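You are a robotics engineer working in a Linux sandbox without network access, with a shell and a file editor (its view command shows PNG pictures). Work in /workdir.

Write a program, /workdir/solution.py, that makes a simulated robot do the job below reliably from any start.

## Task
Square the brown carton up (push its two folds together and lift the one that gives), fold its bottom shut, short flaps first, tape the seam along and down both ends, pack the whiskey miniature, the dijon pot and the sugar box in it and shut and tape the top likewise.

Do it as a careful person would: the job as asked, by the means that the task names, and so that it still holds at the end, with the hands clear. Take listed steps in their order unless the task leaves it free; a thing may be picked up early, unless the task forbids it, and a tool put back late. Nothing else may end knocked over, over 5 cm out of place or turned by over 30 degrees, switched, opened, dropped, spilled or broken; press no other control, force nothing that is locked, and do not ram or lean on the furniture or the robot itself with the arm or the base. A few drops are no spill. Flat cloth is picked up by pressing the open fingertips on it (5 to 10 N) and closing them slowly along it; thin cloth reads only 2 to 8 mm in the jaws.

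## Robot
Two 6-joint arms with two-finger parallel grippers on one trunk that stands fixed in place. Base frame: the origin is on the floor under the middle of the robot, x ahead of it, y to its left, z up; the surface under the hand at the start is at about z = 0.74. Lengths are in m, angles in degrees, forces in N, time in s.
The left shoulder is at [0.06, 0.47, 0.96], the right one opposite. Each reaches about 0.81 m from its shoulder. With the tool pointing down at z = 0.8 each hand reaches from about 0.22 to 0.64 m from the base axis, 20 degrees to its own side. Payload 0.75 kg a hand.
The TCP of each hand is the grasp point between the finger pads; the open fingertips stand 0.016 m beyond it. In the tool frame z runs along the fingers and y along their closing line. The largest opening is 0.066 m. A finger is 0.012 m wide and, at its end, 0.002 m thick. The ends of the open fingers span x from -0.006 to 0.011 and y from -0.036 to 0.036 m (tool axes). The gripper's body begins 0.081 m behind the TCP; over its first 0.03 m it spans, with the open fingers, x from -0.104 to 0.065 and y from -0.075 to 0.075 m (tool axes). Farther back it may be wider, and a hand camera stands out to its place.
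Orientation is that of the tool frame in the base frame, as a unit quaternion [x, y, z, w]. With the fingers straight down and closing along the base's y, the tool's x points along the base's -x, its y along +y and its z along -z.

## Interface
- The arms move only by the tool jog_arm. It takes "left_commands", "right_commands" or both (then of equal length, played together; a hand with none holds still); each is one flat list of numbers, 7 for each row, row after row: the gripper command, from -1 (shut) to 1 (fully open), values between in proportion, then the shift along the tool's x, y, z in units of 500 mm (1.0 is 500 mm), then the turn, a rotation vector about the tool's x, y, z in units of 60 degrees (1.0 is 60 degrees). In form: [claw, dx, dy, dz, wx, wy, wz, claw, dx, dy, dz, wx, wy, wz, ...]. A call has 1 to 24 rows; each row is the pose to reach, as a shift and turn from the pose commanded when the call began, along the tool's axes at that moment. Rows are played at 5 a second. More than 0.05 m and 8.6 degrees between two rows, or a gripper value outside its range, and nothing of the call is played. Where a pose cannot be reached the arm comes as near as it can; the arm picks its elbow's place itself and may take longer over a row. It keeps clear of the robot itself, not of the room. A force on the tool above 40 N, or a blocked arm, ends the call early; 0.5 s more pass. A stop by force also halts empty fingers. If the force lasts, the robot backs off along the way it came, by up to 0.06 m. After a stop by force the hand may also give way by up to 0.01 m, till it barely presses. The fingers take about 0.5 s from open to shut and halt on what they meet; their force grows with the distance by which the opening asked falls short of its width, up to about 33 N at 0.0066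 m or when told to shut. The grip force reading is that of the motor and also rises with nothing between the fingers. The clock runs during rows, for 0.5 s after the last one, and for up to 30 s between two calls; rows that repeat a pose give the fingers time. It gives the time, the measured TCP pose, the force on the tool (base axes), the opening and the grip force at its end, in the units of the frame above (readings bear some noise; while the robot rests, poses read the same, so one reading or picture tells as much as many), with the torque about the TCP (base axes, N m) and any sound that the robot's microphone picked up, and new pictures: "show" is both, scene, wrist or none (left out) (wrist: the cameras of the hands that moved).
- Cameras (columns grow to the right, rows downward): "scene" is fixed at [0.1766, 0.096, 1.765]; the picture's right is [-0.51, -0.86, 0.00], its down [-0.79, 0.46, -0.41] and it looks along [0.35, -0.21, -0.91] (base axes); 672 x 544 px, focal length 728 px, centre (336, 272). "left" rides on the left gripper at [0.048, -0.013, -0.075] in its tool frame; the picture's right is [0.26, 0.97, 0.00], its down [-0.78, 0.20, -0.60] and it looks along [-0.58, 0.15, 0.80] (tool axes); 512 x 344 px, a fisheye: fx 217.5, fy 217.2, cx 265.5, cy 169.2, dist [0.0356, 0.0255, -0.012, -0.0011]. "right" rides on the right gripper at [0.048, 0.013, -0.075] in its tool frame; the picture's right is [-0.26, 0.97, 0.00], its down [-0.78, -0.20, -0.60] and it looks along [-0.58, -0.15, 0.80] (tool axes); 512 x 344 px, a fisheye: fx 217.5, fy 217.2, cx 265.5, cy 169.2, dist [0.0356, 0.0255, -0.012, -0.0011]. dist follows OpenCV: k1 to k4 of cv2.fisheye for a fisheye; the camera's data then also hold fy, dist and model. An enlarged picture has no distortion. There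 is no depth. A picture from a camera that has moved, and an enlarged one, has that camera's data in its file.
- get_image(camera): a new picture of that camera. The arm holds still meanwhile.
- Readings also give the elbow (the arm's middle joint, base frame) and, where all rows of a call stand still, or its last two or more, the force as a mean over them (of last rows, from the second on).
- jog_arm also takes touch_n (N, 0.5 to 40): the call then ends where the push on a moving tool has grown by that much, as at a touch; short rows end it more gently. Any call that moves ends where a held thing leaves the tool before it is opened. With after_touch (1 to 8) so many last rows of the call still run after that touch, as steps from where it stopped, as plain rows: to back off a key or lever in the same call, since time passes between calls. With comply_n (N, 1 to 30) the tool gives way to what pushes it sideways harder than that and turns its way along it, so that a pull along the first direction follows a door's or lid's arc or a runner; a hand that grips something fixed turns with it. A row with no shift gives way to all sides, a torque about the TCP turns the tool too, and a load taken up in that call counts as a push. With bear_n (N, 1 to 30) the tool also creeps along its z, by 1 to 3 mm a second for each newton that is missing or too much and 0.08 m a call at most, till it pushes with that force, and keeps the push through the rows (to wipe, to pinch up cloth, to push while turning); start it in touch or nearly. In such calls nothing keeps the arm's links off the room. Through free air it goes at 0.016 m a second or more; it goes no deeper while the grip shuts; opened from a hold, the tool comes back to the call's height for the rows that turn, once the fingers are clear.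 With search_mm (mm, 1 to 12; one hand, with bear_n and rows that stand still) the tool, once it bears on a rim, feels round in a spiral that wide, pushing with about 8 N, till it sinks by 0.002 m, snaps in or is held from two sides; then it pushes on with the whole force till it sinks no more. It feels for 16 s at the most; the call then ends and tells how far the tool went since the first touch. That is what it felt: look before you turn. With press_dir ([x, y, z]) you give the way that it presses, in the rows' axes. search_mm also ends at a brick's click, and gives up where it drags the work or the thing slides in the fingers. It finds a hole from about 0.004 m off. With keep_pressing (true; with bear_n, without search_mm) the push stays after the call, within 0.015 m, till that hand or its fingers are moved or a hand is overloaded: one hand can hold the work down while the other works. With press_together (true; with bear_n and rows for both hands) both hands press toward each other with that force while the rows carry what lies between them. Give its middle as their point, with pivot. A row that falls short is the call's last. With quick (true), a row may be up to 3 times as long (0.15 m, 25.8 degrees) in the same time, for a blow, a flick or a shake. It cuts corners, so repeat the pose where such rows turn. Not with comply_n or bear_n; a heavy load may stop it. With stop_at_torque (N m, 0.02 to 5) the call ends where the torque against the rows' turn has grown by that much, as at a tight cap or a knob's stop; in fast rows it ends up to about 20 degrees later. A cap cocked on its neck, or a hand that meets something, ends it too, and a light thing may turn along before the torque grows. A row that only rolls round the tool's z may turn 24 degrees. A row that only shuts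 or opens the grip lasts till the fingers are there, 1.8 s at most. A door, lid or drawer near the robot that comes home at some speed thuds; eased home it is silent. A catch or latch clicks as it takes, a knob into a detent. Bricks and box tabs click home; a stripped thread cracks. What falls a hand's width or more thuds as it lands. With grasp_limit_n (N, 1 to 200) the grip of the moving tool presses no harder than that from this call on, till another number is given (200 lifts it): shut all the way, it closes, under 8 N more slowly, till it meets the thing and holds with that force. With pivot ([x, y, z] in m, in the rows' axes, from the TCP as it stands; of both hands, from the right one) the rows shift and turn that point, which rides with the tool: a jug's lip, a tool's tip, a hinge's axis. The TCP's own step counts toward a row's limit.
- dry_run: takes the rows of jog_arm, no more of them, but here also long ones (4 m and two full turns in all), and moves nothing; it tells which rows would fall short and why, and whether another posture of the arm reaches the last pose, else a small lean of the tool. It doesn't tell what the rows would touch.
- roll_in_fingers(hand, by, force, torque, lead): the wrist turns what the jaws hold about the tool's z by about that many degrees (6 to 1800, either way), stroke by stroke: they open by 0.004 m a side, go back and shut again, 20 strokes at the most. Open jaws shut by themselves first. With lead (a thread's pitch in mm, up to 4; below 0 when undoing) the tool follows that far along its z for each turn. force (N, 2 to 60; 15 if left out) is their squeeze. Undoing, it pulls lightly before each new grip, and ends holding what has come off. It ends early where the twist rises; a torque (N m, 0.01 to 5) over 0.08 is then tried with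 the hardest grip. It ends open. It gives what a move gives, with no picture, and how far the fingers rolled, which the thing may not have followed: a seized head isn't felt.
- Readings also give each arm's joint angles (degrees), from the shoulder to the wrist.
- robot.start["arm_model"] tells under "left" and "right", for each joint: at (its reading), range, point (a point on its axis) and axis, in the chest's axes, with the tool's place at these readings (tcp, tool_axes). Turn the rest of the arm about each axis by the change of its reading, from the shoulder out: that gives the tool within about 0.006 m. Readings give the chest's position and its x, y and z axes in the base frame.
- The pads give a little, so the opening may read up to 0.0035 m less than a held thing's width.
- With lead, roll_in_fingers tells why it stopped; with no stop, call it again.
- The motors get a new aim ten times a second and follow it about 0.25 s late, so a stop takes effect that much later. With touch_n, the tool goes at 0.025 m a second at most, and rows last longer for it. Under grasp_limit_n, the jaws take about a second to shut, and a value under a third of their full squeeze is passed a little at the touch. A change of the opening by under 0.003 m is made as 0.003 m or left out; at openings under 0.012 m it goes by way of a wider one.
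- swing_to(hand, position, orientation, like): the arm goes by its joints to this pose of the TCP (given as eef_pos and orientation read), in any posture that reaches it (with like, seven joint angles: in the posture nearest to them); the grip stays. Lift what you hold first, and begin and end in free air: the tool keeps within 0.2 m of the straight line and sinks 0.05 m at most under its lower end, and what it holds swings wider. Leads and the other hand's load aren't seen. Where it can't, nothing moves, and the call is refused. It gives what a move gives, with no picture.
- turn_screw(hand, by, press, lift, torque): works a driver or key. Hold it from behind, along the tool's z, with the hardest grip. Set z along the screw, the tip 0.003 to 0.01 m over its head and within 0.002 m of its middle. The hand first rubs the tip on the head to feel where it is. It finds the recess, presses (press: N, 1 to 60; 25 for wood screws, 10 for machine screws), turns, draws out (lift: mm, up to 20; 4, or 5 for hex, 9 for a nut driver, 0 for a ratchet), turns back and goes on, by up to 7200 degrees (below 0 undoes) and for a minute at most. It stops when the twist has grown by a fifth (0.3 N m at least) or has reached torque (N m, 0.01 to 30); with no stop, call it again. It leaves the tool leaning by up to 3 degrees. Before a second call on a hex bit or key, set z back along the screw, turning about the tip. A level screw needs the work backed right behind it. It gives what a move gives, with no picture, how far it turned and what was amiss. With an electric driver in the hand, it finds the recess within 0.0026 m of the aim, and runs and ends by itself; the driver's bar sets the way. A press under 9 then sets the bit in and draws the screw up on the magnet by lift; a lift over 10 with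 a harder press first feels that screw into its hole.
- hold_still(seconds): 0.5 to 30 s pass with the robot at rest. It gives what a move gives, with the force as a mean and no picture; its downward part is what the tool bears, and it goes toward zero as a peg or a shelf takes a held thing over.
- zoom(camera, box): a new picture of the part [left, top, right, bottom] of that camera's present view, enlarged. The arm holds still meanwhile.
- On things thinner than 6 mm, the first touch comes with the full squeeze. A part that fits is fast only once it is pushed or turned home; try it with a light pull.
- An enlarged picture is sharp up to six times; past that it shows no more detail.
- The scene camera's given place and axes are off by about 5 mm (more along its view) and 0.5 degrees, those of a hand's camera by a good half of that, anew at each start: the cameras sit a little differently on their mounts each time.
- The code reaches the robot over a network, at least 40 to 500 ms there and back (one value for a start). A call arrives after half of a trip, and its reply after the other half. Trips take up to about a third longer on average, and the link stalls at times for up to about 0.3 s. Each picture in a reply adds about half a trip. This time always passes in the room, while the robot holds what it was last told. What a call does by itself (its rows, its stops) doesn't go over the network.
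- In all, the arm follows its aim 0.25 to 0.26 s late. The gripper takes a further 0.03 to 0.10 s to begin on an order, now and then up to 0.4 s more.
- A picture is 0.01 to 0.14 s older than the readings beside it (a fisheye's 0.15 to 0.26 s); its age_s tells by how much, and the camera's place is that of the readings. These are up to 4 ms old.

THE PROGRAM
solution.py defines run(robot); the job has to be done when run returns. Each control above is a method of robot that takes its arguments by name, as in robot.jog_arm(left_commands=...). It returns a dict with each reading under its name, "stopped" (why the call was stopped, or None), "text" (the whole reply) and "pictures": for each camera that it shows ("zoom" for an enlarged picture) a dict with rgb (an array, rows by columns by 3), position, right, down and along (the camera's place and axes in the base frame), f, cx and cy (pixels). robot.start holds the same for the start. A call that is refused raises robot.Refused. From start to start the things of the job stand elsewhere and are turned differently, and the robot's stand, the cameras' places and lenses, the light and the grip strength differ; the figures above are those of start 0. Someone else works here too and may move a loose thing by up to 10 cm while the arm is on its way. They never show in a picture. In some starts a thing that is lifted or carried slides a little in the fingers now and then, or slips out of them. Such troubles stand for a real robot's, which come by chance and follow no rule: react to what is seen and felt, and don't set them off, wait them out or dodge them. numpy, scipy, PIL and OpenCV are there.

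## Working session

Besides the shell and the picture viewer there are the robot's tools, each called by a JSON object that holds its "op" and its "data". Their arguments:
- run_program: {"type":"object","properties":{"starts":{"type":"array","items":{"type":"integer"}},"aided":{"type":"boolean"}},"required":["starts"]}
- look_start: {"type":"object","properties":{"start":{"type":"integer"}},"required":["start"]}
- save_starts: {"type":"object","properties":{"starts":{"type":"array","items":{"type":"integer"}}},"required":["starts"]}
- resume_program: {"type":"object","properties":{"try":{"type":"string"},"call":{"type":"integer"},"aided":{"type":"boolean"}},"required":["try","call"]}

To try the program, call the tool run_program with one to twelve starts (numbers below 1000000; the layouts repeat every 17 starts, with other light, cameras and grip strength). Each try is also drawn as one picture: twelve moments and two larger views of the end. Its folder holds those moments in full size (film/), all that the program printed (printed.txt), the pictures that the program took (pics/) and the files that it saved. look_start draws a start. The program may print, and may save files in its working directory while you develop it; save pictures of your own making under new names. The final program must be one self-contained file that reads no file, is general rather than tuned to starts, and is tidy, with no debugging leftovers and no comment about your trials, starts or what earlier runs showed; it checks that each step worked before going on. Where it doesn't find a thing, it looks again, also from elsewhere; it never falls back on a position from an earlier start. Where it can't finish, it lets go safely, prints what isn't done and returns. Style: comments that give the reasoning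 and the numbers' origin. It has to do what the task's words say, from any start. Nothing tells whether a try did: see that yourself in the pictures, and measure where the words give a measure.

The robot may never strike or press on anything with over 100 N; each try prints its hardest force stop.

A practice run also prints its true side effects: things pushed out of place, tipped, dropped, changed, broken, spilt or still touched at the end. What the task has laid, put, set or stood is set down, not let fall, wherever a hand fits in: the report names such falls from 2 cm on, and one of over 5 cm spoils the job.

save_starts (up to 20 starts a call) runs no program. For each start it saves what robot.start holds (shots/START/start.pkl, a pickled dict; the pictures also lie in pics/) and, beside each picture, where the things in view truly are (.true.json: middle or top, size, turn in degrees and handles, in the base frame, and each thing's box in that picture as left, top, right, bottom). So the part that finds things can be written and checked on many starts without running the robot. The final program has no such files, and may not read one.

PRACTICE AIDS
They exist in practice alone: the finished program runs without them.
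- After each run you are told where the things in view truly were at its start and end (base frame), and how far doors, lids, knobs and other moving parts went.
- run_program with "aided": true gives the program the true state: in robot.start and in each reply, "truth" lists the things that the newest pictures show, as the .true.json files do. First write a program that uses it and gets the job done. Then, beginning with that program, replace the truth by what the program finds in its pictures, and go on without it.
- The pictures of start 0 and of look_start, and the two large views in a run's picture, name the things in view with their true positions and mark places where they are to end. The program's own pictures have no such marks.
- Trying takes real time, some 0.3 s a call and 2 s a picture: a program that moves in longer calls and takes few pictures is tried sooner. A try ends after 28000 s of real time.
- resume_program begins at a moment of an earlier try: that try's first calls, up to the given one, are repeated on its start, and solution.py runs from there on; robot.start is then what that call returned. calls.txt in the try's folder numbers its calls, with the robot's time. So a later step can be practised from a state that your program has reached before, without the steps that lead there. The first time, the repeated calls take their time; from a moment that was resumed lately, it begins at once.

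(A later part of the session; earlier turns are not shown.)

```bash
cd /workdir && wc -l src/*.py dev/*.py && ls runs | tail -8
```

```text
   175 src/a_geometry.py
   291 src/b_rig.py
   116 src/c_fit.py
   154 src/d_things.py
   113 src/e_find.py
   169 src/f_sight.py
   124 src/g_bench.py
   151 src/h_goods.py
   133 src/i_erect.py
    13 src/z_job.py
    13 dev/an1.py
    24 dev/an2.py
   220 dev/base.py
    14 dev/cal1.py
    32 dev/cal2.py
    20 dev/exp.py
     2 dev/go.py
    17 dev/rect.py
    72 dev/shim.py
   274 dev/steps.py
    35 dev/survey.py
    28 dev/t1.py
    26 dev/t10.py
    14 dev/t11.py
    26 dev/t2.py
    18 dev/t3.py
    24 dev/t4.py
    36 dev/t5.py
    26 dev/t6.py
    15 dev/t7.py
     7 dev/t8.py
     8 dev/t9.py
    17 dev/vt.py
  2407 total
055_start30
055_start31
055_start33
056_start31
057_start24
057_start27
058_start23
059_start17
```

```bash
cd /workdir && cat src/a_geometry.py src/b_rig.py
```

```text
import re
from collections import namedtuple

import cv2
import numpy as np
from scipy.spatial.transform import Rotation

# ---------------------------------------------------------------------------
# Geometry. Poses are 4x4 matrices, lengths in m, angles in degrees.
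# ---------------------------------------------------------------------------

X, Y, Z = np.eye(3)
FINGERTIP = 0.016  # the fingertips stand this far beyond the TCP


class Trouble(Exception):
    """A step could not be done; the message says which."""


class Slipped(Trouble):
    """What a hand held has left it."""


def sin(deg):
    return np.sin(np.radians(deg))


def cos(deg):
    return np.cos(np.radians(deg))


def norm(v):
    return float(np.linalg.norm(v))


def unit(v):
    return np.asarray(v, float) / np.linalg.norm(v)


def level(v):
    """The horizontal direction of a vector."""
    return unit([v[0], v[1], 0.0])


def heading(v):
    return float(np.degrees(np.arctan2(v[1], v[0])))


def wrap(angle, period=360.0):
    return (angle + period / 2) % period - period / 2


def rot(axis, deg):
    x, y, z = unit(axis)
    K = np.array([[0, -z, y], [z, 0, -x], [-y, x, 0]])
    return np.eye(3) + sin(deg) * K + (1 - cos(deg)) * K @ K


def rotvec(R):
    return Rotation.from_matrix(R).as_rotvec(degrees=True)


def from_rotvec(v):
    return Rotation.from_rotvec(np.array(v, float), degrees=True).as_matrix()


def pose(p=(0, 0, 0), R=np.eye(3)):
    T = np.eye(4)
    T[:3, :3], T[:3, 3] = R, p
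    return T


def inv(T):
    return pose(-T[:3, :3].T @ T[:3, 3], T[:3, :3].T)


def put(T, points):
    """Points given in the frame T, in the frame that T is given in."""
    return np.asarray(points, float) @ T[:3, :3].T + T[:3, 3]


def shift(T, d):
    return pose(T[:3, 3] + np.asarray(d, float), T[:3, :3])


def about(T, point, axis, deg):
    R = rot(axis, deg)
    return pose(point + R @ (T[:3, 3] - point), R @ T[:3, :3])


def twist(x, point):
    """The motion that turns about a point by the rotation vector x[3:] and shifts by x[:3]."""
    R = from_rotvec(x[3:6])
    return pose(point - R @ point + x[:3], R)


def blend(A, B, t):
    turn = from_rotvec(t * rotvec(A[:3, :3].T @ B[:3, :3]))
    return pose(A[:3, 3] + t * (B[:3, 3] - A[:3, 3]), A[:3, :3] @ turn)


def apart(A, B):
    """Distance and angle between two poses."""
    return norm(A[:3, 3] - B[:3, 3]), norm(rotvec(A[:3, :3].T @ B[:3, :3]))


def aim(z, y):
    """Tool axes with the fingers along z and the closing line as near to y as can be."""
    z = unit(z)
    x = unit(np.cross(y, z))
    return np.column_stack([x, np.cross(z, x), z])


def tip_at(p, R):
    """The TCP pose that puts the middle of the fingertips at p."""
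    return pose(np.asarray(p, float) - FINGERTIP * R[:, 2], R)


DOWN = aim(-Z, Y)


# ---------------------------------------------------------------------------
# Cameras
# ---------------------------------------------------------------------------

def project(pic, points):
    """Pixel (column, row) of points in a picture."""
    d = np.asarray(points, float) - pic['position']
    x, y, z = d @ pic['right'], d @ pic['down'], d @ pic['along']
    if pic.get('model') == 'fisheye':
        r = np.maximum(np.hypot(x, y), 1e-9)
        t = np.minimum(np.arctan2(r, z), 1.5)
        k = pic['dist']
        s = t * (1 + k[0] * t**2 + k[1] * t**4 + k[2] * t**6 + k[3] * t**8) / r
    else:
        s = 1 / np.maximum(z, 1e-3)
    return np.stack([pic['cx'] + pic['f'] * x * s, pic['cy'] + pic.get('fy', pic['f']) * y * s], -1)


def rays(pic, pixels):
    """Unit directions in which pixels look."""
    pixels = np.asarray(pixels, float)
    x = (pixels[..., 0] - pic['cx']) / pic['f']
    y = (pixels[..., 1] - pic['cy']) / pic.get('fy', pic['f'])
    z = np.ones_like(x)
    if pic.get('model') == 'fisheye':
        r = t = np.maximum(np.hypot(x, y), 1e-9)
        k = pic['dist']
        for _ in range(8):
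            t = r / (1 + k[0] * t**2 + k[1] * t**4 + k[2] * t**6 + k[3] * t**8)
        x, y, z = x * np.sin(t) / r, y * np.sin(t) / r, np.cos(t)
    d = x[..., None] * pic['right'] + y[..., None] * pic['down'] + z[..., None] * pic['along']
    return d / np.linalg.norm(d, axis=-1, keepdims=True)


def on_plane(pic, pixels, z):
    """Where pixels meet the level plane at height z."""
    d = rays(pic, pixels)
    return pic['position'] + d * ((z - pic['position'][2]) / np.minimum(d[..., 2], -1e-3))[..., None]


def camera_pose(pic):
    return pose(pic['position'], aim(pic['along'], pic['down']))


def moved(pic, T):
    """The picture with its camera carried along by the rigid motion T."""
    axes = {k: T[:3, :3] @ pic[k] for k in ('right', 'down', 'along')}
    return {**pic, **axes, 'position': put(T, pic['position'])}


def in_view(pic, pixels, margin=2):
    rows, cols = pic['rgb'].shape[:2]
    u, v = pixels[..., 0], pixels[..., 1]
    return (u >= margin) & (u < cols - 1 - margin) & (v >= margin) & (v < rows - 1 - margin)


# ---------------------------------------------------------------------------
# The arms
# ---------------------------------------------------------------------------

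OPEN = 0.066   # widest opening of the jaws
SHUT = 0.0
CAMERA = np.array([0.048, 0, -0.075])  # in the tool frame
CLEAR = 0.95   # a hand that stays above this height passes over the carton's flaps
# Corners of the hand in the tool frame: fingertips, rail, camera and the bracket opposite it.
HULL = np.array([[0, 0.036, 0.016], [0, -0.036, 0.016], [0, 0.075, -0.081], [0, -0.075, -0.081],
                 [0.065, 0, -0.07], [-0.104, 0.02, -0.081], [-0.104, -0.02, -0.081]])


class Arm:
    """One arm: its kinematics, how it trails its command, and what is known of its errors.

    All poses that go in and out are true ones: the offsets of the joints'
    readings, which Sight estimates, are taken care of here.
    """

    JOINTS = [0, 1, 3, 4, 5, 6]  # the third of the seven readings is a dummy
    UPPER, FORE, HAND, KINK = 0.3058, 0.300, 0.200, 11.23  # links and the upper arm's bend, from arm_model
    EASY_REACH = 0.58  # shoulder to wrist; farther out the elbow is nearly straight and hard to steer
    GIVE = np.array([0.5, 0.7, 0.6, 0.9, 0.9, 5.0])  # degrees that a joint yields per N m, measured

    def __init__(self, name, start):
        self.name = name
        self.out = Y if name == 'left' else -Y  # toward its own side
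        model = start['arm_model'][name]
        self.shoulder = np.add(start['chest position'], model['point'][1])
        self.low, self.high = np.array(model['range'])[self.JOINTS].T
        self.offset = np.zeros(6)      # true joint angles minus their readings
        self.drag = np.zeros(6)        # -1 to 1: the way each joint last moved against its friction
        self.load = (0.0, np.zeros(3))  # weight of what it holds, and where in the tool frame
        self.holding = None
        self.read(start)
        self.jaws = min(self.opening, OPEN)
        self.sync()

    def read(self, reply):
        get = lambda key: reply[f'{self.name}_{key}']
        self.reading = pose(get('eef_pos'), Rotation.from_quat(get('orientation')).as_matrix())
        self.force, self.opening = np.array(get('force')), get('opening')
        # The pose is read more finely than the angles, so take them from it where they agree.
        coarse, fine = np.array(get('joint angles'))[self.JOINTS], self.solve(self.reading)
        self.q = fine if fine is not None and np.abs(fine - coarse).max() < 3 else coarse

    @property
    def pose(self):
        return self.chain(self.q + self.offset)[0]

    def sync(self):
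        """Take the present place as the goal, and infer the command that holds the arm there."""
        self.goal_q = self.q + self.offset
        self.goal = self.pose
        self.command = self.command_for(self.goal_q, self.drag)

    def chain(self, q):
        """The tool's pose, the joints' axes and a point on each axis."""
        s = -self.out[1]
        base = rot(Z, s * q[0])
        elbow = self.shoulder + self.UPPER * (base @ rot(Y, q[1] + self.KINK))[:, 2]
        fore = base @ rot(Y, q[1] + q[2])
        wrist = elbow + self.FORE * fore[:, 2]
        rolled = fore @ rot(Z, s * q[3])
        R = rolled @ rot(Y, q[4]) @ rot(Z, s * q[5])
        axes = np.array([s * Z, base[:, 1], base[:, 1], s * fore[:, 2], rolled[:, 1], s * R[:, 2]])
        points = np.array([self.shoulder, self.shoulder, elbow, wrist, wrist, wrist])
        return pose(wrist + self.HAND * R[:, 2], R), axes, points

    def wrist(self, T):
        return T[:3, 3] - self.HAND * T[:3, 2] - self.shoulder

    def solve(self, T):
        """Joint angles for a pose, elbow up and wrist unflipped as at the start; None if there are none."""
        w = self.wrist(T)
        d, s = norm(w), -self.out[1]
        if not 0.1 < d < self.UPPER + self.FORE - 0.001:
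            return None
        slope = np.degrees(np.arctan2(np.hypot(w[0], w[1]), w[2]))
        a, b = (np.degrees(np.arccos((one**2 + d * d - other**2) / (2 * one * d)))
                for one, other in ((self.UPPER, self.FORE), (self.FORE, self.UPPER)))
        M = (rot(Z, heading(w)) @ rot(Y, slope + b)).T @ T[:3, :3]
        q = np.array([s * heading(w), slope - a - self.KINK, a + b + self.KINK, s * heading(M[:, 2]),
                      np.degrees(np.arccos(np.clip(M[2, 2], -1, 1))), s * heading([-M[2, 0], M[2, 1]])])
        return q if (q > self.low).all() and (q < self.high).all() else None

    def easy(self, T):
        """Is the pose well within reach, off the joints' ends and off the straight wrist?"""
        q = self.solve(T)
        return (q is not None and norm(self.wrist(T)) <= self.EASY_REACH and q[4] > 14
                and (q > self.low + 6).all() and (q < self.high - 6).all())

    def lean(self, T, axis, least=0):
        """The pose tilted about its fingertips, wrist toward the shoulder, as far as the reach needs."""
        tip = put(T, [0, 0, FINGERTIP])
        sign = -np.sign(np.cross(axis, -T[:3, 2]) @ self.wrist(T))
        for angle in range(least, 50):
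            leaning = about(T, tip, axis, sign * angle)
            if norm(self.wrist(leaning)) <= self.EASY_REACH:
                break
        return leaning

    def above(self, T, height):
        """The pose raised till the whole hand clears a height, and drawn in if that is out of reach."""
        T = shift(T, Z * max(0.0, height - put(T, HULL)[:, 2].min()))
        w = self.wrist(T)
        room = np.sqrt(max((self.EASY_REACH + 0.01)**2 - w[2]**2, 0.01))
        return shift(T, -level(w) * max(0.0, np.hypot(w[0], w[1]) - room))

    def viewing(self, target, offset, spin=0):
        """A pose to look at a target from that far off it, or from nearer the shoulder if need be.

        The camera looks 36 degrees inward, at the fingertips; the free half of
        its picture is centred 15 degrees off the fingers' direction.
        """
        eye = np.add(target, offset)
        for _ in range(40):
            R = aim(target - eye, rot(Z, spin) @ Y) @ rot(Y, 15)
            T = pose(eye - R @ CAMERA, R)
            if self.easy(T):
                return T
            eye = eye + 0.01 * level(self.shoulder - eye) * np.sign(norm(self.wrist(T)) - 0.4)
        raise Trouble(f'the {self.name} hand cannot look at {np.round(target, 2)}')

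    def command_for(self, q, drag):
        """The pose to command so that the arm comes to rest at the true angles q.

        Each joint stops short by its friction and sags under the links' weight;
        the figures are fitted to readings against commands over the workspace.
        """
        T, axes, points = self.chain(q)

        def torque(weight, point, carried_by=6):
            return (axes * np.cross(point - points, -weight * Z)).sum(1) * (np.arange(6) < carried_by)

        own = torque(8.8, points[2], 2) + torque(6.9, points[3], 3) + torque(7.8, points[3] + 0.09 * T[:3, 2], 5)
        sag = np.array([0, 0.18, -0.12, 0.03, 0, 0]) + np.array([0, 0.142, 0.125, 0.45, 0.45, 0]) * own
        sag += self.GIVE * torque(self.load[0], put(T, self.load[1]))
        friction = np.array([0.19, 0.58, 0.3, 0.24, 0.24, 0.18]) + np.array([0, 0.068, 0.035, 0, 0, 0]) * np.abs(own)
        return self.chain(q - self.offset - sag + friction * drag)[0]

    def row(self, goal, jaws, before):
        """One row of a move, after the row before."""
        q = self.solve(goal)
        if q is None or np.abs(q - before.goal_q).max() > 90:
            raise Trouble(f'the {self.name} hand cannot reach {goal[:3, 3].round(2)}')
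        drag = np.clip(before.drag + (q - before.goal_q) / 0.12, -1, 1)
        return Row(goal, q, drag, self.command_for(q, drag), jaws)


Row = namedtuple('Row', 'goal goal_q drag command jaws')


class Rig:
    """Both arms, moved along paths of true poses."""

    def __init__(self, robot):
        self.robot = robot
        self.left, self.right = self.arms = Arm('left', robot.start), Arm('right', robot.start)
        self.heard = []

    def call(self, control, **arguments):
        reply = getattr(self.robot, control)(**arguments)
        if 'left_eef_pos' in reply:
            for arm in self.arms:
                arm.read(reply)
        self.heard += re.findall(r'heard: (.*)', reply['text'])
        return reply

    def rows(self, paths, jaws, step, turn, rest):
        """The paths cut into rows that jog_arm takes; the hands pass their waypoints together."""
        paths = {arm: list(np.reshape(path, (-1, 4, 4))) for arm, path in paths.items()}
        for arm in jaws:
            paths.setdefault(arm, [arm.goal])
        count = max(map(len, paths.values()))
        widths, rows = {}, {}
        for arm, path in paths.items():
            paths[arm] = [arm.goal] + path + path[-1:] * (count - len(path))
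            width = np.broadcast_to(jaws.get(arm, arm.jaws), count)
            widths[arm] = [arm.jaws if np.ndim(jaws.get(arm)) else width[0], *width]
            rows[arm] = [Row(arm.goal, arm.goal_q, arm.drag, arm.command, widths[arm][0])]
        for i in range(count):
            gaps = np.array([apart(path[i], path[i + 1]) for path in paths.values()])
            parts = max(1, int(np.ceil((gaps / [step, turn]).max())))
            for t in np.arange(1, parts + 1) / parts:
                new = {arm: arm.row(blend(path[i], path[i + 1], t), np.interp(t, [0, 1], widths[arm][i:i + 2]),
                                    rows[arm][-1]) for arm, path in paths.items()}
                # Reversing a joint's friction can make the command jump past a row's limit.
                jumps = np.array([apart(rows[arm][-1].command, new[arm].command) for arm in new])
                pieces = max(1, int(np.ceil((jumps / [0.048, 8.3]).max())))
                for arm, row in new.items():
                    last = rows[arm][-1].command
                    rows[arm] += [row._replace(command=blend(last, row.command, (k + 1) / pieces))
                                  for k in range(pieces)]
        return {arm: made[1:] + made[-1:] * rest for arm, made in rows.items()}

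    def go(self, paths, jaws=None, step=0.028, turn=5.5, rest=0, touch=None):
        """Move each arm through its poses; jaws gives an opening, or one for each pose.

        With touch (N) the move ends where the hand meets something, and True is
        returned. Any other stop raises Trouble.
        """
        rows = self.rows(paths, jaws or {}, step, turn, rest)
        total, done = len(next(iter(rows.values()))), 0
        size = int(np.ceil(total / np.ceil(total / 24)))
        while done < total:
            arguments = {'touch_n': touch} if touch else {}
            for arm in rows:
                moves = [(row.jaws, inv(arm.command) @ row.command) for row in rows[arm][done:done + size]]
                arguments[arm.name + '_commands'] = [
                    float(v) for width, D in moves
                    for v in (np.clip(2 * width / OPEN - 1, -1, 1), *D[:3, 3] / 0.5, *rotvec(D[:3, :3]) / 60)]
            reply = self.call('jog_arm', **arguments)
            why = reply['stopped'] or ''
            at = re.search(r'row (\d+)', why)
            done = min(total, done + (int(at.group(1)) if at else size))
            for arm in rows:
                arm.goal, arm.goal_q, arm.drag, arm.command, arm.jaws = rows[arm][done - 1]
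            short = re.search(r'\w+ hand out of reach.*', reply['text'])
            if why or short:
                for arm in rows:
                    arm.drag = np.zeros(6)
                    arm.sync()
                if touch and 'as was asked' in why:
                    return True
                if short or 'left the tool' not in why:
                    raise Trouble(why or short.group(0))
                # A flap that springs off a finger is reported like a lost hold.
                for arm in rows:
                    if arm.holding and arm.opening < 0.012:
                        raise Slipped(f'the {arm.holding} slipped out of the fingers')
                ahead = {arm: made[min(done, total - 1):] for arm, made in rows.items()}
                return self.go({arm: [row.goal for row in made] for arm, made in ahead.items()},
                               {arm: [row.jaws for row in made] for arm, made in ahead.items()},
                               step, turn, 0, touch)
        return False

    def by(self, shifts, **options):
        return self.go({arm: shift(arm.goal, d) for arm, d in shifts.items()}, **options)

    def grip(self, jaws):
        """Set the openings and give the fingers time."""
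        self.go({}, jaws, rest=3)

    def reach(self, paths, **options):
        """Move through free air and work off what the arms still lack at the end."""
        self.go(paths, **options)
        goals = {arm: arm.goal for arm in paths}
        for _ in range(3):
            off = {arm: T for arm, T in goals.items() if apart(arm.pose, T)[0] > 0.0015}
            if not off:
                return
            for arm in off:
                arm.sync()
            self.go(off)

    def travel(self, targets, jaws=None, height=CLEAR):
        """Up, across by the joints at a safe height, and down to the targets."""
        paths = {}
        for arm, T in targets.items():
            ends = [arm.solve(arm.above(P, height)) for P in (arm.goal, T)]
            if ends[0] is None or ends[1] is None:
                raise Trouble(f'the {arm.name} hand has no way to {T[:3, 3].round(2)}')
            paths[arm] = ends
        count = 1 + int(max(np.abs(b - a).max() for a, b in paths.values()) / 5)
        self.go({arm: arm.above(arm.goal, height) for arm in targets})
        self.go({arm: [arm.above(arm.chain(a + (b - a) * (k + 1) / count)[0], height) for k in range(count)]
                 for arm, (a, b) in paths.items()}, jaws, step=0.04, turn=7.5)
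        self.reach(targets)

    def feel(self, goals, force=6):
        """Move toward the goals till a hand meets something; False if none does.

        The joints' friction reads as a force when a move begins, so the first 4 mm go unwatched.
        """
        self.go({arm: blend(arm.goal, T, 0.004 / max(apart(arm.goal, T)[0], 0.004)) for arm, T in goals.items()})
        return self.go(goals, step=0.004, touch=force)

    def bear(self, goals, most, jaws=None):
        """Push on toward the goals against what resists, aiming at most that far beyond them."""
        extra = {arm: np.zeros(3) for arm in goals}
        for _ in range(4):
            self.go({arm: shift(T, extra[arm]) for arm, T in goals.items()}, jaws, step=0.006, rest=1)
            lacking = {arm: T[:3, 3] - arm.pose[:3, 3] for arm, T in goals.items()}
            if max(map(norm, lacking.values())) < 0.003:
                return
            for arm, d in lacking.items():
                extra[arm] = (extra[arm] + d) * min(1.0, most / max(norm(extra[arm] + d), 1e-6))
```

```bash
cd /workdir && cat src/c_fit.py src/d_things.py
```

```text
# ---------------------------------------------------------------------------
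# Fitting wire models to the edges in a picture
# ---------------------------------------------------------------------------

class Edges:
    """How far each pixel is from an edge, for each of twelve edge directions."""

    BINS = 12

    def __init__(self, pic, mask=None):
        rgb = pic['rgb'].astype(np.float32)
        # Logarithms make a step count the same in sun and shade.
        img = np.log(rgb + 20)
        self.rows, self.cols = rgb.shape[:2]
        near = True if mask is None else cv2.dilate(mask.astype(np.uint8), np.ones((7, 7), np.uint8)) > 0
        v, u = np.mgrid[-10:11, -10:11].astype(np.float32)
        strength = []
        for i in range(self.BINS):
            c, s = cos(180 * i / self.BINS), sin(180 * i / self.BINS)
            across, along = u * c + v * s, v * c - u * s
            # A long, narrow derivative: straight edges add up, grain and corrugation do not.
            kernel = across * np.exp(-across**2 / 2.4 - along**2 / 28)
            step = cv2.filter2D(img, -1, kernel / np.abs(kernel).sum() * 2)
            strength.append(np.sqrt((step**2).mean(2)))
        strongest = np.max(strength, 0)
        self.dist = np.empty((2, self.BINS, self.rows, self.cols), np.float32)
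        for i, g in enumerate(strength):
            c, s = cos(180 * i / self.BINS), sin(180 * i / self.BINS)
            ridge = near & (g > 0.8 * strongest)
            for sign in (1, -1):
                move = np.float32([[1, 0, sign * c], [0, 1, sign * s]])
                ridge &= g >= cv2.warpAffine(g, move, (self.cols, self.rows))
            for k, least in enumerate((0.05, 0.14)):  # faint and clear steps in brightness
                free = (~(ridge & (g > least))).astype(np.uint8)
                self.dist[k, i] = cv2.distanceTransform(free, cv2.DIST_L2, 3)

    def support(self, pixels, tangents, blur):
        """0 to 1 for each point: does an edge of its direction pass within about blur pixels?"""
        normal = np.degrees(np.arctan2(tangents[:, 0], -tangents[:, 1]))
        i = np.round(normal * self.BINS / 180).astype(int) % self.BINS
        u = np.clip(np.round(pixels[..., 0]), 0, self.cols - 1).astype(int)
        v = np.clip(np.round(pixels[..., 1]), 0, self.rows - 1).astype(int)
        d = np.minimum(self.dist[:, i, v, u], 200)
        return np.exp(-0.5 * (d / blur)**2).mean(0)


def wire(edges, model, x):
    """Pixels and directions of the model points that can be seen, and which these are."""
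    pic, points, tangents, seen = model(x, True)
    pixels = project(pic, points)
    seen = seen & in_view(pic, pixels)
    return pixels[seen], (project(pic, points + 0.001 * tangents) - pixels)[seen], seen


def match(edges, model, x, blur=1.6):
    """The share of the model's outline that lies on edges."""
    pixels, tangents, _ = wire(edges, model, x)
    return float(edges.support(pixels, tangents, blur).mean()) if len(pixels) >= 8 else 0.0


def slopes(model, x, spread, seen):
    """How the seen points' pixels move as each free number grows by its spread."""
    def pixels(y):
        pic, points, _, _ = model(y, False)
        return project(pic, points[seen])

    here = pixels(x)
    return np.array([(pixels(x + 0.05 * spread * (np.arange(len(x)) == j)) - here) / 0.05
                     for j in np.flatnonzero(spread)])


def doubt(edges, model, x, spread):
    """Covariance of a fit, from the points that lie on edges.

    Neighbours on an edge err together, so each counts as good to 2.5 pixels only.
    """
    pixels, tangents, seen = wire(edges, model, x)
    across = tangents[:, ::-1] * [1, -1] / np.maximum(np.linalg.norm(tangents, axis=1), 1e-9)[:, None]
    J = (slopes(model, x, spread, seen) * across).sum(2) * edges.support(pixels, tangents, 1.6) / 2.5
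    free = np.flatnonzero(spread)
    cov = np.zeros((len(x), len(x)))
    cov[np.ix_(free, free)] = np.linalg.inv(J @ J.T + 0.04 * np.eye(len(J))) * np.outer(spread[free], spread[free])
    return cov


def fit(edges, model, start, spread, blur=10.0, tries=2):
    """The model's numbers that lay its outline best on the edges, and the match.

    model(x, hide) gives the camera, points on its edges, their directions and
    which are seen. The search draws many candidates about the estimate, keeps
    the best and narrows down, while the edges count from ever nearer.
    """
    start, spread = np.asarray(start, float), np.asarray(spread, float)
    free = np.flatnonzero(spread)
    random = np.random.default_rng(0)
    best = (-1.0, 0.0, start)
    for attempt in range(tries):
        mean, cov = np.zeros(len(free)), np.eye(len(free))
        x = start.copy()
        for step, width in enumerate(np.geomspace(blur / (1 + attempt), 1.2, 18)):
            pixels, tangents, seen = wire(edges, model, x)
            if len(pixels) < 8:
                break
            draws = random.multivariate_normal(np.zeros(len(free)), cov, 1200 if step < 3 else 400)
            draws[0] = 0
            places = pixels + np.tensordot(draws, slopes(model, x, spread, seen), 1)
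            score = edges.support(places, tangents, width).mean(1) - 0.004 * ((mean + draws)**2).sum(1)
            elite = draws[np.argsort(-score)[:30]]
            mean = mean + elite.mean(0)
            cov = 0.6 * np.atleast_2d(np.cov(elite.T)) + 0.4 * cov
            x[free] = start[free] + mean * spread[free]
        quality = match(edges, model, x)
        best = max(best, (quality - 0.004 * mean @ mean, quality, x), key=lambda b: b[0])
    return best[2], best[1]


# ---------------------------------------------------------------------------
# The carton. Its frame lies in the middle of the four walls, x along the long
# walls, z toward the end that is being worked on.
# ---------------------------------------------------------------------------

CARD = 0.0035                 # thickness
LONG, SHORT = 0.1018, 0.0718  # from the middle to the middle of the end and side walls
HINGE_LONG, HINGE_SHORT = 0.0505, 0.0465  # from the middle to the flaps' creases
FLAP = 0.071
FOLD = 0.17                   # from the middle of the flat carton to either fold
SIDE_OF = {'far': X, 'near': -X, 'left': Y, 'right': -Y}


def panels(skew, upper, lower):
    """Walls and flaps as (middle, hinge direction, direction away from it, half sizes, skipped edges).

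    upper and lower hold the flaps' angles in the order of SIDE_OF: 0 is in line
    with the wall, 90 is shut.
    """
    across = np.array([sin(skew), cos(skew), 0])
    out = []
    for i, side in enumerate(SIDE_OF.values()):
        if i < 2:
            middle, u, half, hinge = side * LONG, across, 0.07, HINGE_SHORT
        else:
            middle, u, half, hinge = side[1] * SHORT * across, X, 0.1, HINGE_LONG
        normal = np.cross(u, Z)
        normal *= np.sign(normal @ side)
        # A crease shows as an edge only once it is well bent.
        out.append((middle, u, Z, half, hinge, (abs(lower[i]) < 25, abs(upper[i]) < 25)))
        for end, angle in ((Z, upper[i]), (-Z, lower[i])):
            v = cos(angle) * end - sin(angle) * normal
            out.append((middle + hinge * end + v * FLAP / 2, u, v, half - 0.003, FLAP / 2, (True, False)))
    return out


def flat_panels():
    """The same for the flat carton: x along its creases, y toward the left fold, z up from the board."""
    out = []
    for y, z, half, hinge in ((0.10, 0.008, 0.07, HINGE_SHORT), (-0.07, 0.011, 0.1, HINGE_LONG),
                              (0.07, 0.002, 0.1, HINGE_LONG), (-0.10, 0.004, 0.07, HINGE_SHORT)):
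        # The short walls slope from the lower layer to the upper one.
        middle, u = np.array([0, y, z]), rot(X, -2 * (half < 0.1)) @ Y
        out.append((middle, u, X, half, hinge, (True, True)))
        out += [(middle + end * (hinge + FLAP / 2), u, end, half - 0.003, FLAP / 2, (True, False)) for end in (X, -X)]
    return out


def _panel_samples():
    """Points on the rim of a unit panel: (u, v, face), the edge's direction and its outward normal."""
    rows = []
    for face in (-1, 1):
        for s in (-1, 1):
            rows += [(t, s, face, 1, 0, 0, s) for t in np.linspace(-0.92, 0.92, 14)]
            rows += [(s, t, face, 0, 1, s, 0) for t in np.linspace(-0.85, 0.85, 7)]
    return np.array(rows, float)


RIM = _panel_samples()


def carton_wire(T, plates, eye=None):
    """Points on the carton's edges, their directions and, given an eye, which it can see."""
    middle, u, v, hu, hv, skip = (np.array(column) for column in zip(*plates))
    n = np.cross(u, v)
    axes = np.stack([u, v, n], 1)
    size = np.stack([hu, hv, np.full(len(hu), CARD / 2)], 1)
    points = middle[:, None] + (RIM[None, :, :3] * size[:, None]) @ axes
    tangents = RIM[:, 3:5] @ axes[:, :2]
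    seen = None
    if eye is not None:
        eye = put(inv(T), eye)
        sight = eye - points
        face = (sight * n[:, None]).sum(2) * RIM[:, 2] > 0
        rim = (sight * (RIM[:, 5:7] @ axes[:, :2])).sum(2) > 0
        seen = (face | rim) & ~(skip[:, :1] & (RIM[:, 6] < 0)) & ~(skip[:, 1:] & (RIM[:, 6] > 0))
        for k in range(len(plates)):
            p, e = (points - middle[k]) @ axes[k].T, axes[k] @ (eye - middle[k])
            t = p[..., 2] / np.where(np.abs(p[..., 2] - e[2]) < 1e-9, 1e-9, p[..., 2] - e[2])
            hit = p + t[..., None] * (e - p)
            hidden = (t > 0) & (t < 1) & (np.abs(hit[..., 0]) < hu[k] + 0.002) & (np.abs(hit[..., 1]) < hv[k] + 0.002)
            hidden[k] = False
            seen &= ~hidden
        seen = seen.ravel()
    return put(T, points.reshape(-1, 3)), tangents.reshape(-1, 3) @ T[:3, :3].T, seen


# ---------------------------------------------------------------------------
# The other things, as upright cylinders (middle, radius, half height) and
# blocks (middle, half sizes), with sizes taken from their pictures
# ---------------------------------------------------------------------------

TABLE, BOARD = 0.74, 0.752  # heights of their tops
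BOARD_HALF = (0.185, 0.42)

# mark and grip: how far over its middle the coloured part is, and where the fingers take it
Good = namedtuple('Good', 'colour mark grip size parts')
GOODS = {
    'whiskey miniature': Good('amber', 0.005, 0.005, (0.04, 0.04, 0.08),
                              [((0, 0, -0.013), 0.0195, 0.026), ((0, 0, 0.034), 0.0095, 0.006)]),
    'dijon pot': Good('green', 0.028, 0.018, (0.052, 0.052, 0.066),
                      [((0, 0, -0.006), 0.025, 0.026), ((0, 0, 0.027), 0.0258, 0.006)]),
    'sugar box': Good('red', 0.0, 0.02, (0.056, 0.04, 0.078), [((0, 0, 0), (0.028, 0.02, 0.039))]),
}

# The tape gun as it lies: origin in the roller's middle, x from the handle toward it, z up.
HUB = np.array([-0.1045, 0.06, 0.0])
HANDLE = np.array([-0.23, 0.033, 0.0])
GUN = [(HUB, 0.054, 0.024), (HUB, 0.0375, 0.025), ((0, 0, 0), 0.011, 0.026), (HANDLE, (0.061, 0.0105, 0.015))]
GUN_HALF_WIDTH = 0.029


def solid_wire(T, parts, eye, hide):
    """Like carton_wire, for a thing made of cylinders and blocks."""
    eye = put(inv(T), eye)
    points, tangents = [], []
    for middle, *size in parts:
        if len(size) == 2:
            radius, half = size
            a = np.arange(0, 360, 360 / int(12 + 900 * radius))
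            ring = np.column_stack([cos(a), sin(a), 0 * a])
            for end in (-half, half):
                points.append(middle + radius * ring + end * Z)
                tangents.append(np.cross(Z, ring))
            # Its flanks are outlined where the line of sight grazes them.
            toward = (eye - middle) * [1, 1, 0]
            if norm(toward) > 0:
                graze = np.degrees(np.arccos(min(1.0, radius / norm(toward))))
                heights = np.outer(np.linspace(-0.9, 0.9, int(2 + 300 * half)) * half, Z)
                for turn in (graze, -graze):
                    points.append(middle + rot(Z, turn) @ unit(toward) * radius + heights)
                    tangents.append(np.tile(Z, (len(heights), 1)))
        else:
            half = np.array(size[0])
            for k in range(3):
                run = np.outer(np.linspace(-0.9, 0.9, int(2 + 300 * half[k])), np.eye(3)[k])
                for corner in ((0, 1, 1), (0, 1, -1), (0, -1, 1), (0, -1, -1)):
                    points.append(middle + (run + np.roll(corner, k)) * half)
                    tangents.append(np.tile(np.eye(3)[k], (len(run), 1)))
    points, tangents, seen = np.vstack(points), np.vstack(tangents), None
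    if hide:
        sight = (eye - points) / np.linalg.norm(eye - points, axis=1)[:, None]
        probes = points + np.geomspace(0.002, 0.09, 12)[:, None, None] * sight
        # Edges that point at the eye are too short in the picture to count.
        seen = np.abs((sight * tangents).sum(1)) < 0.93
        for middle, *size in parts:
            d = np.abs(probes - middle) + 0.0003
            if len(size) == 2:
                seen &= ~((np.hypot(d[..., 0], d[..., 1]) < size[0]) & (d[..., 2] < size[1])).any(0)
            else:
                seen &= ~(d < size[0]).all(2).any(0)
    return put(T, points), tangents @ T[:3, :3].T, seen
```

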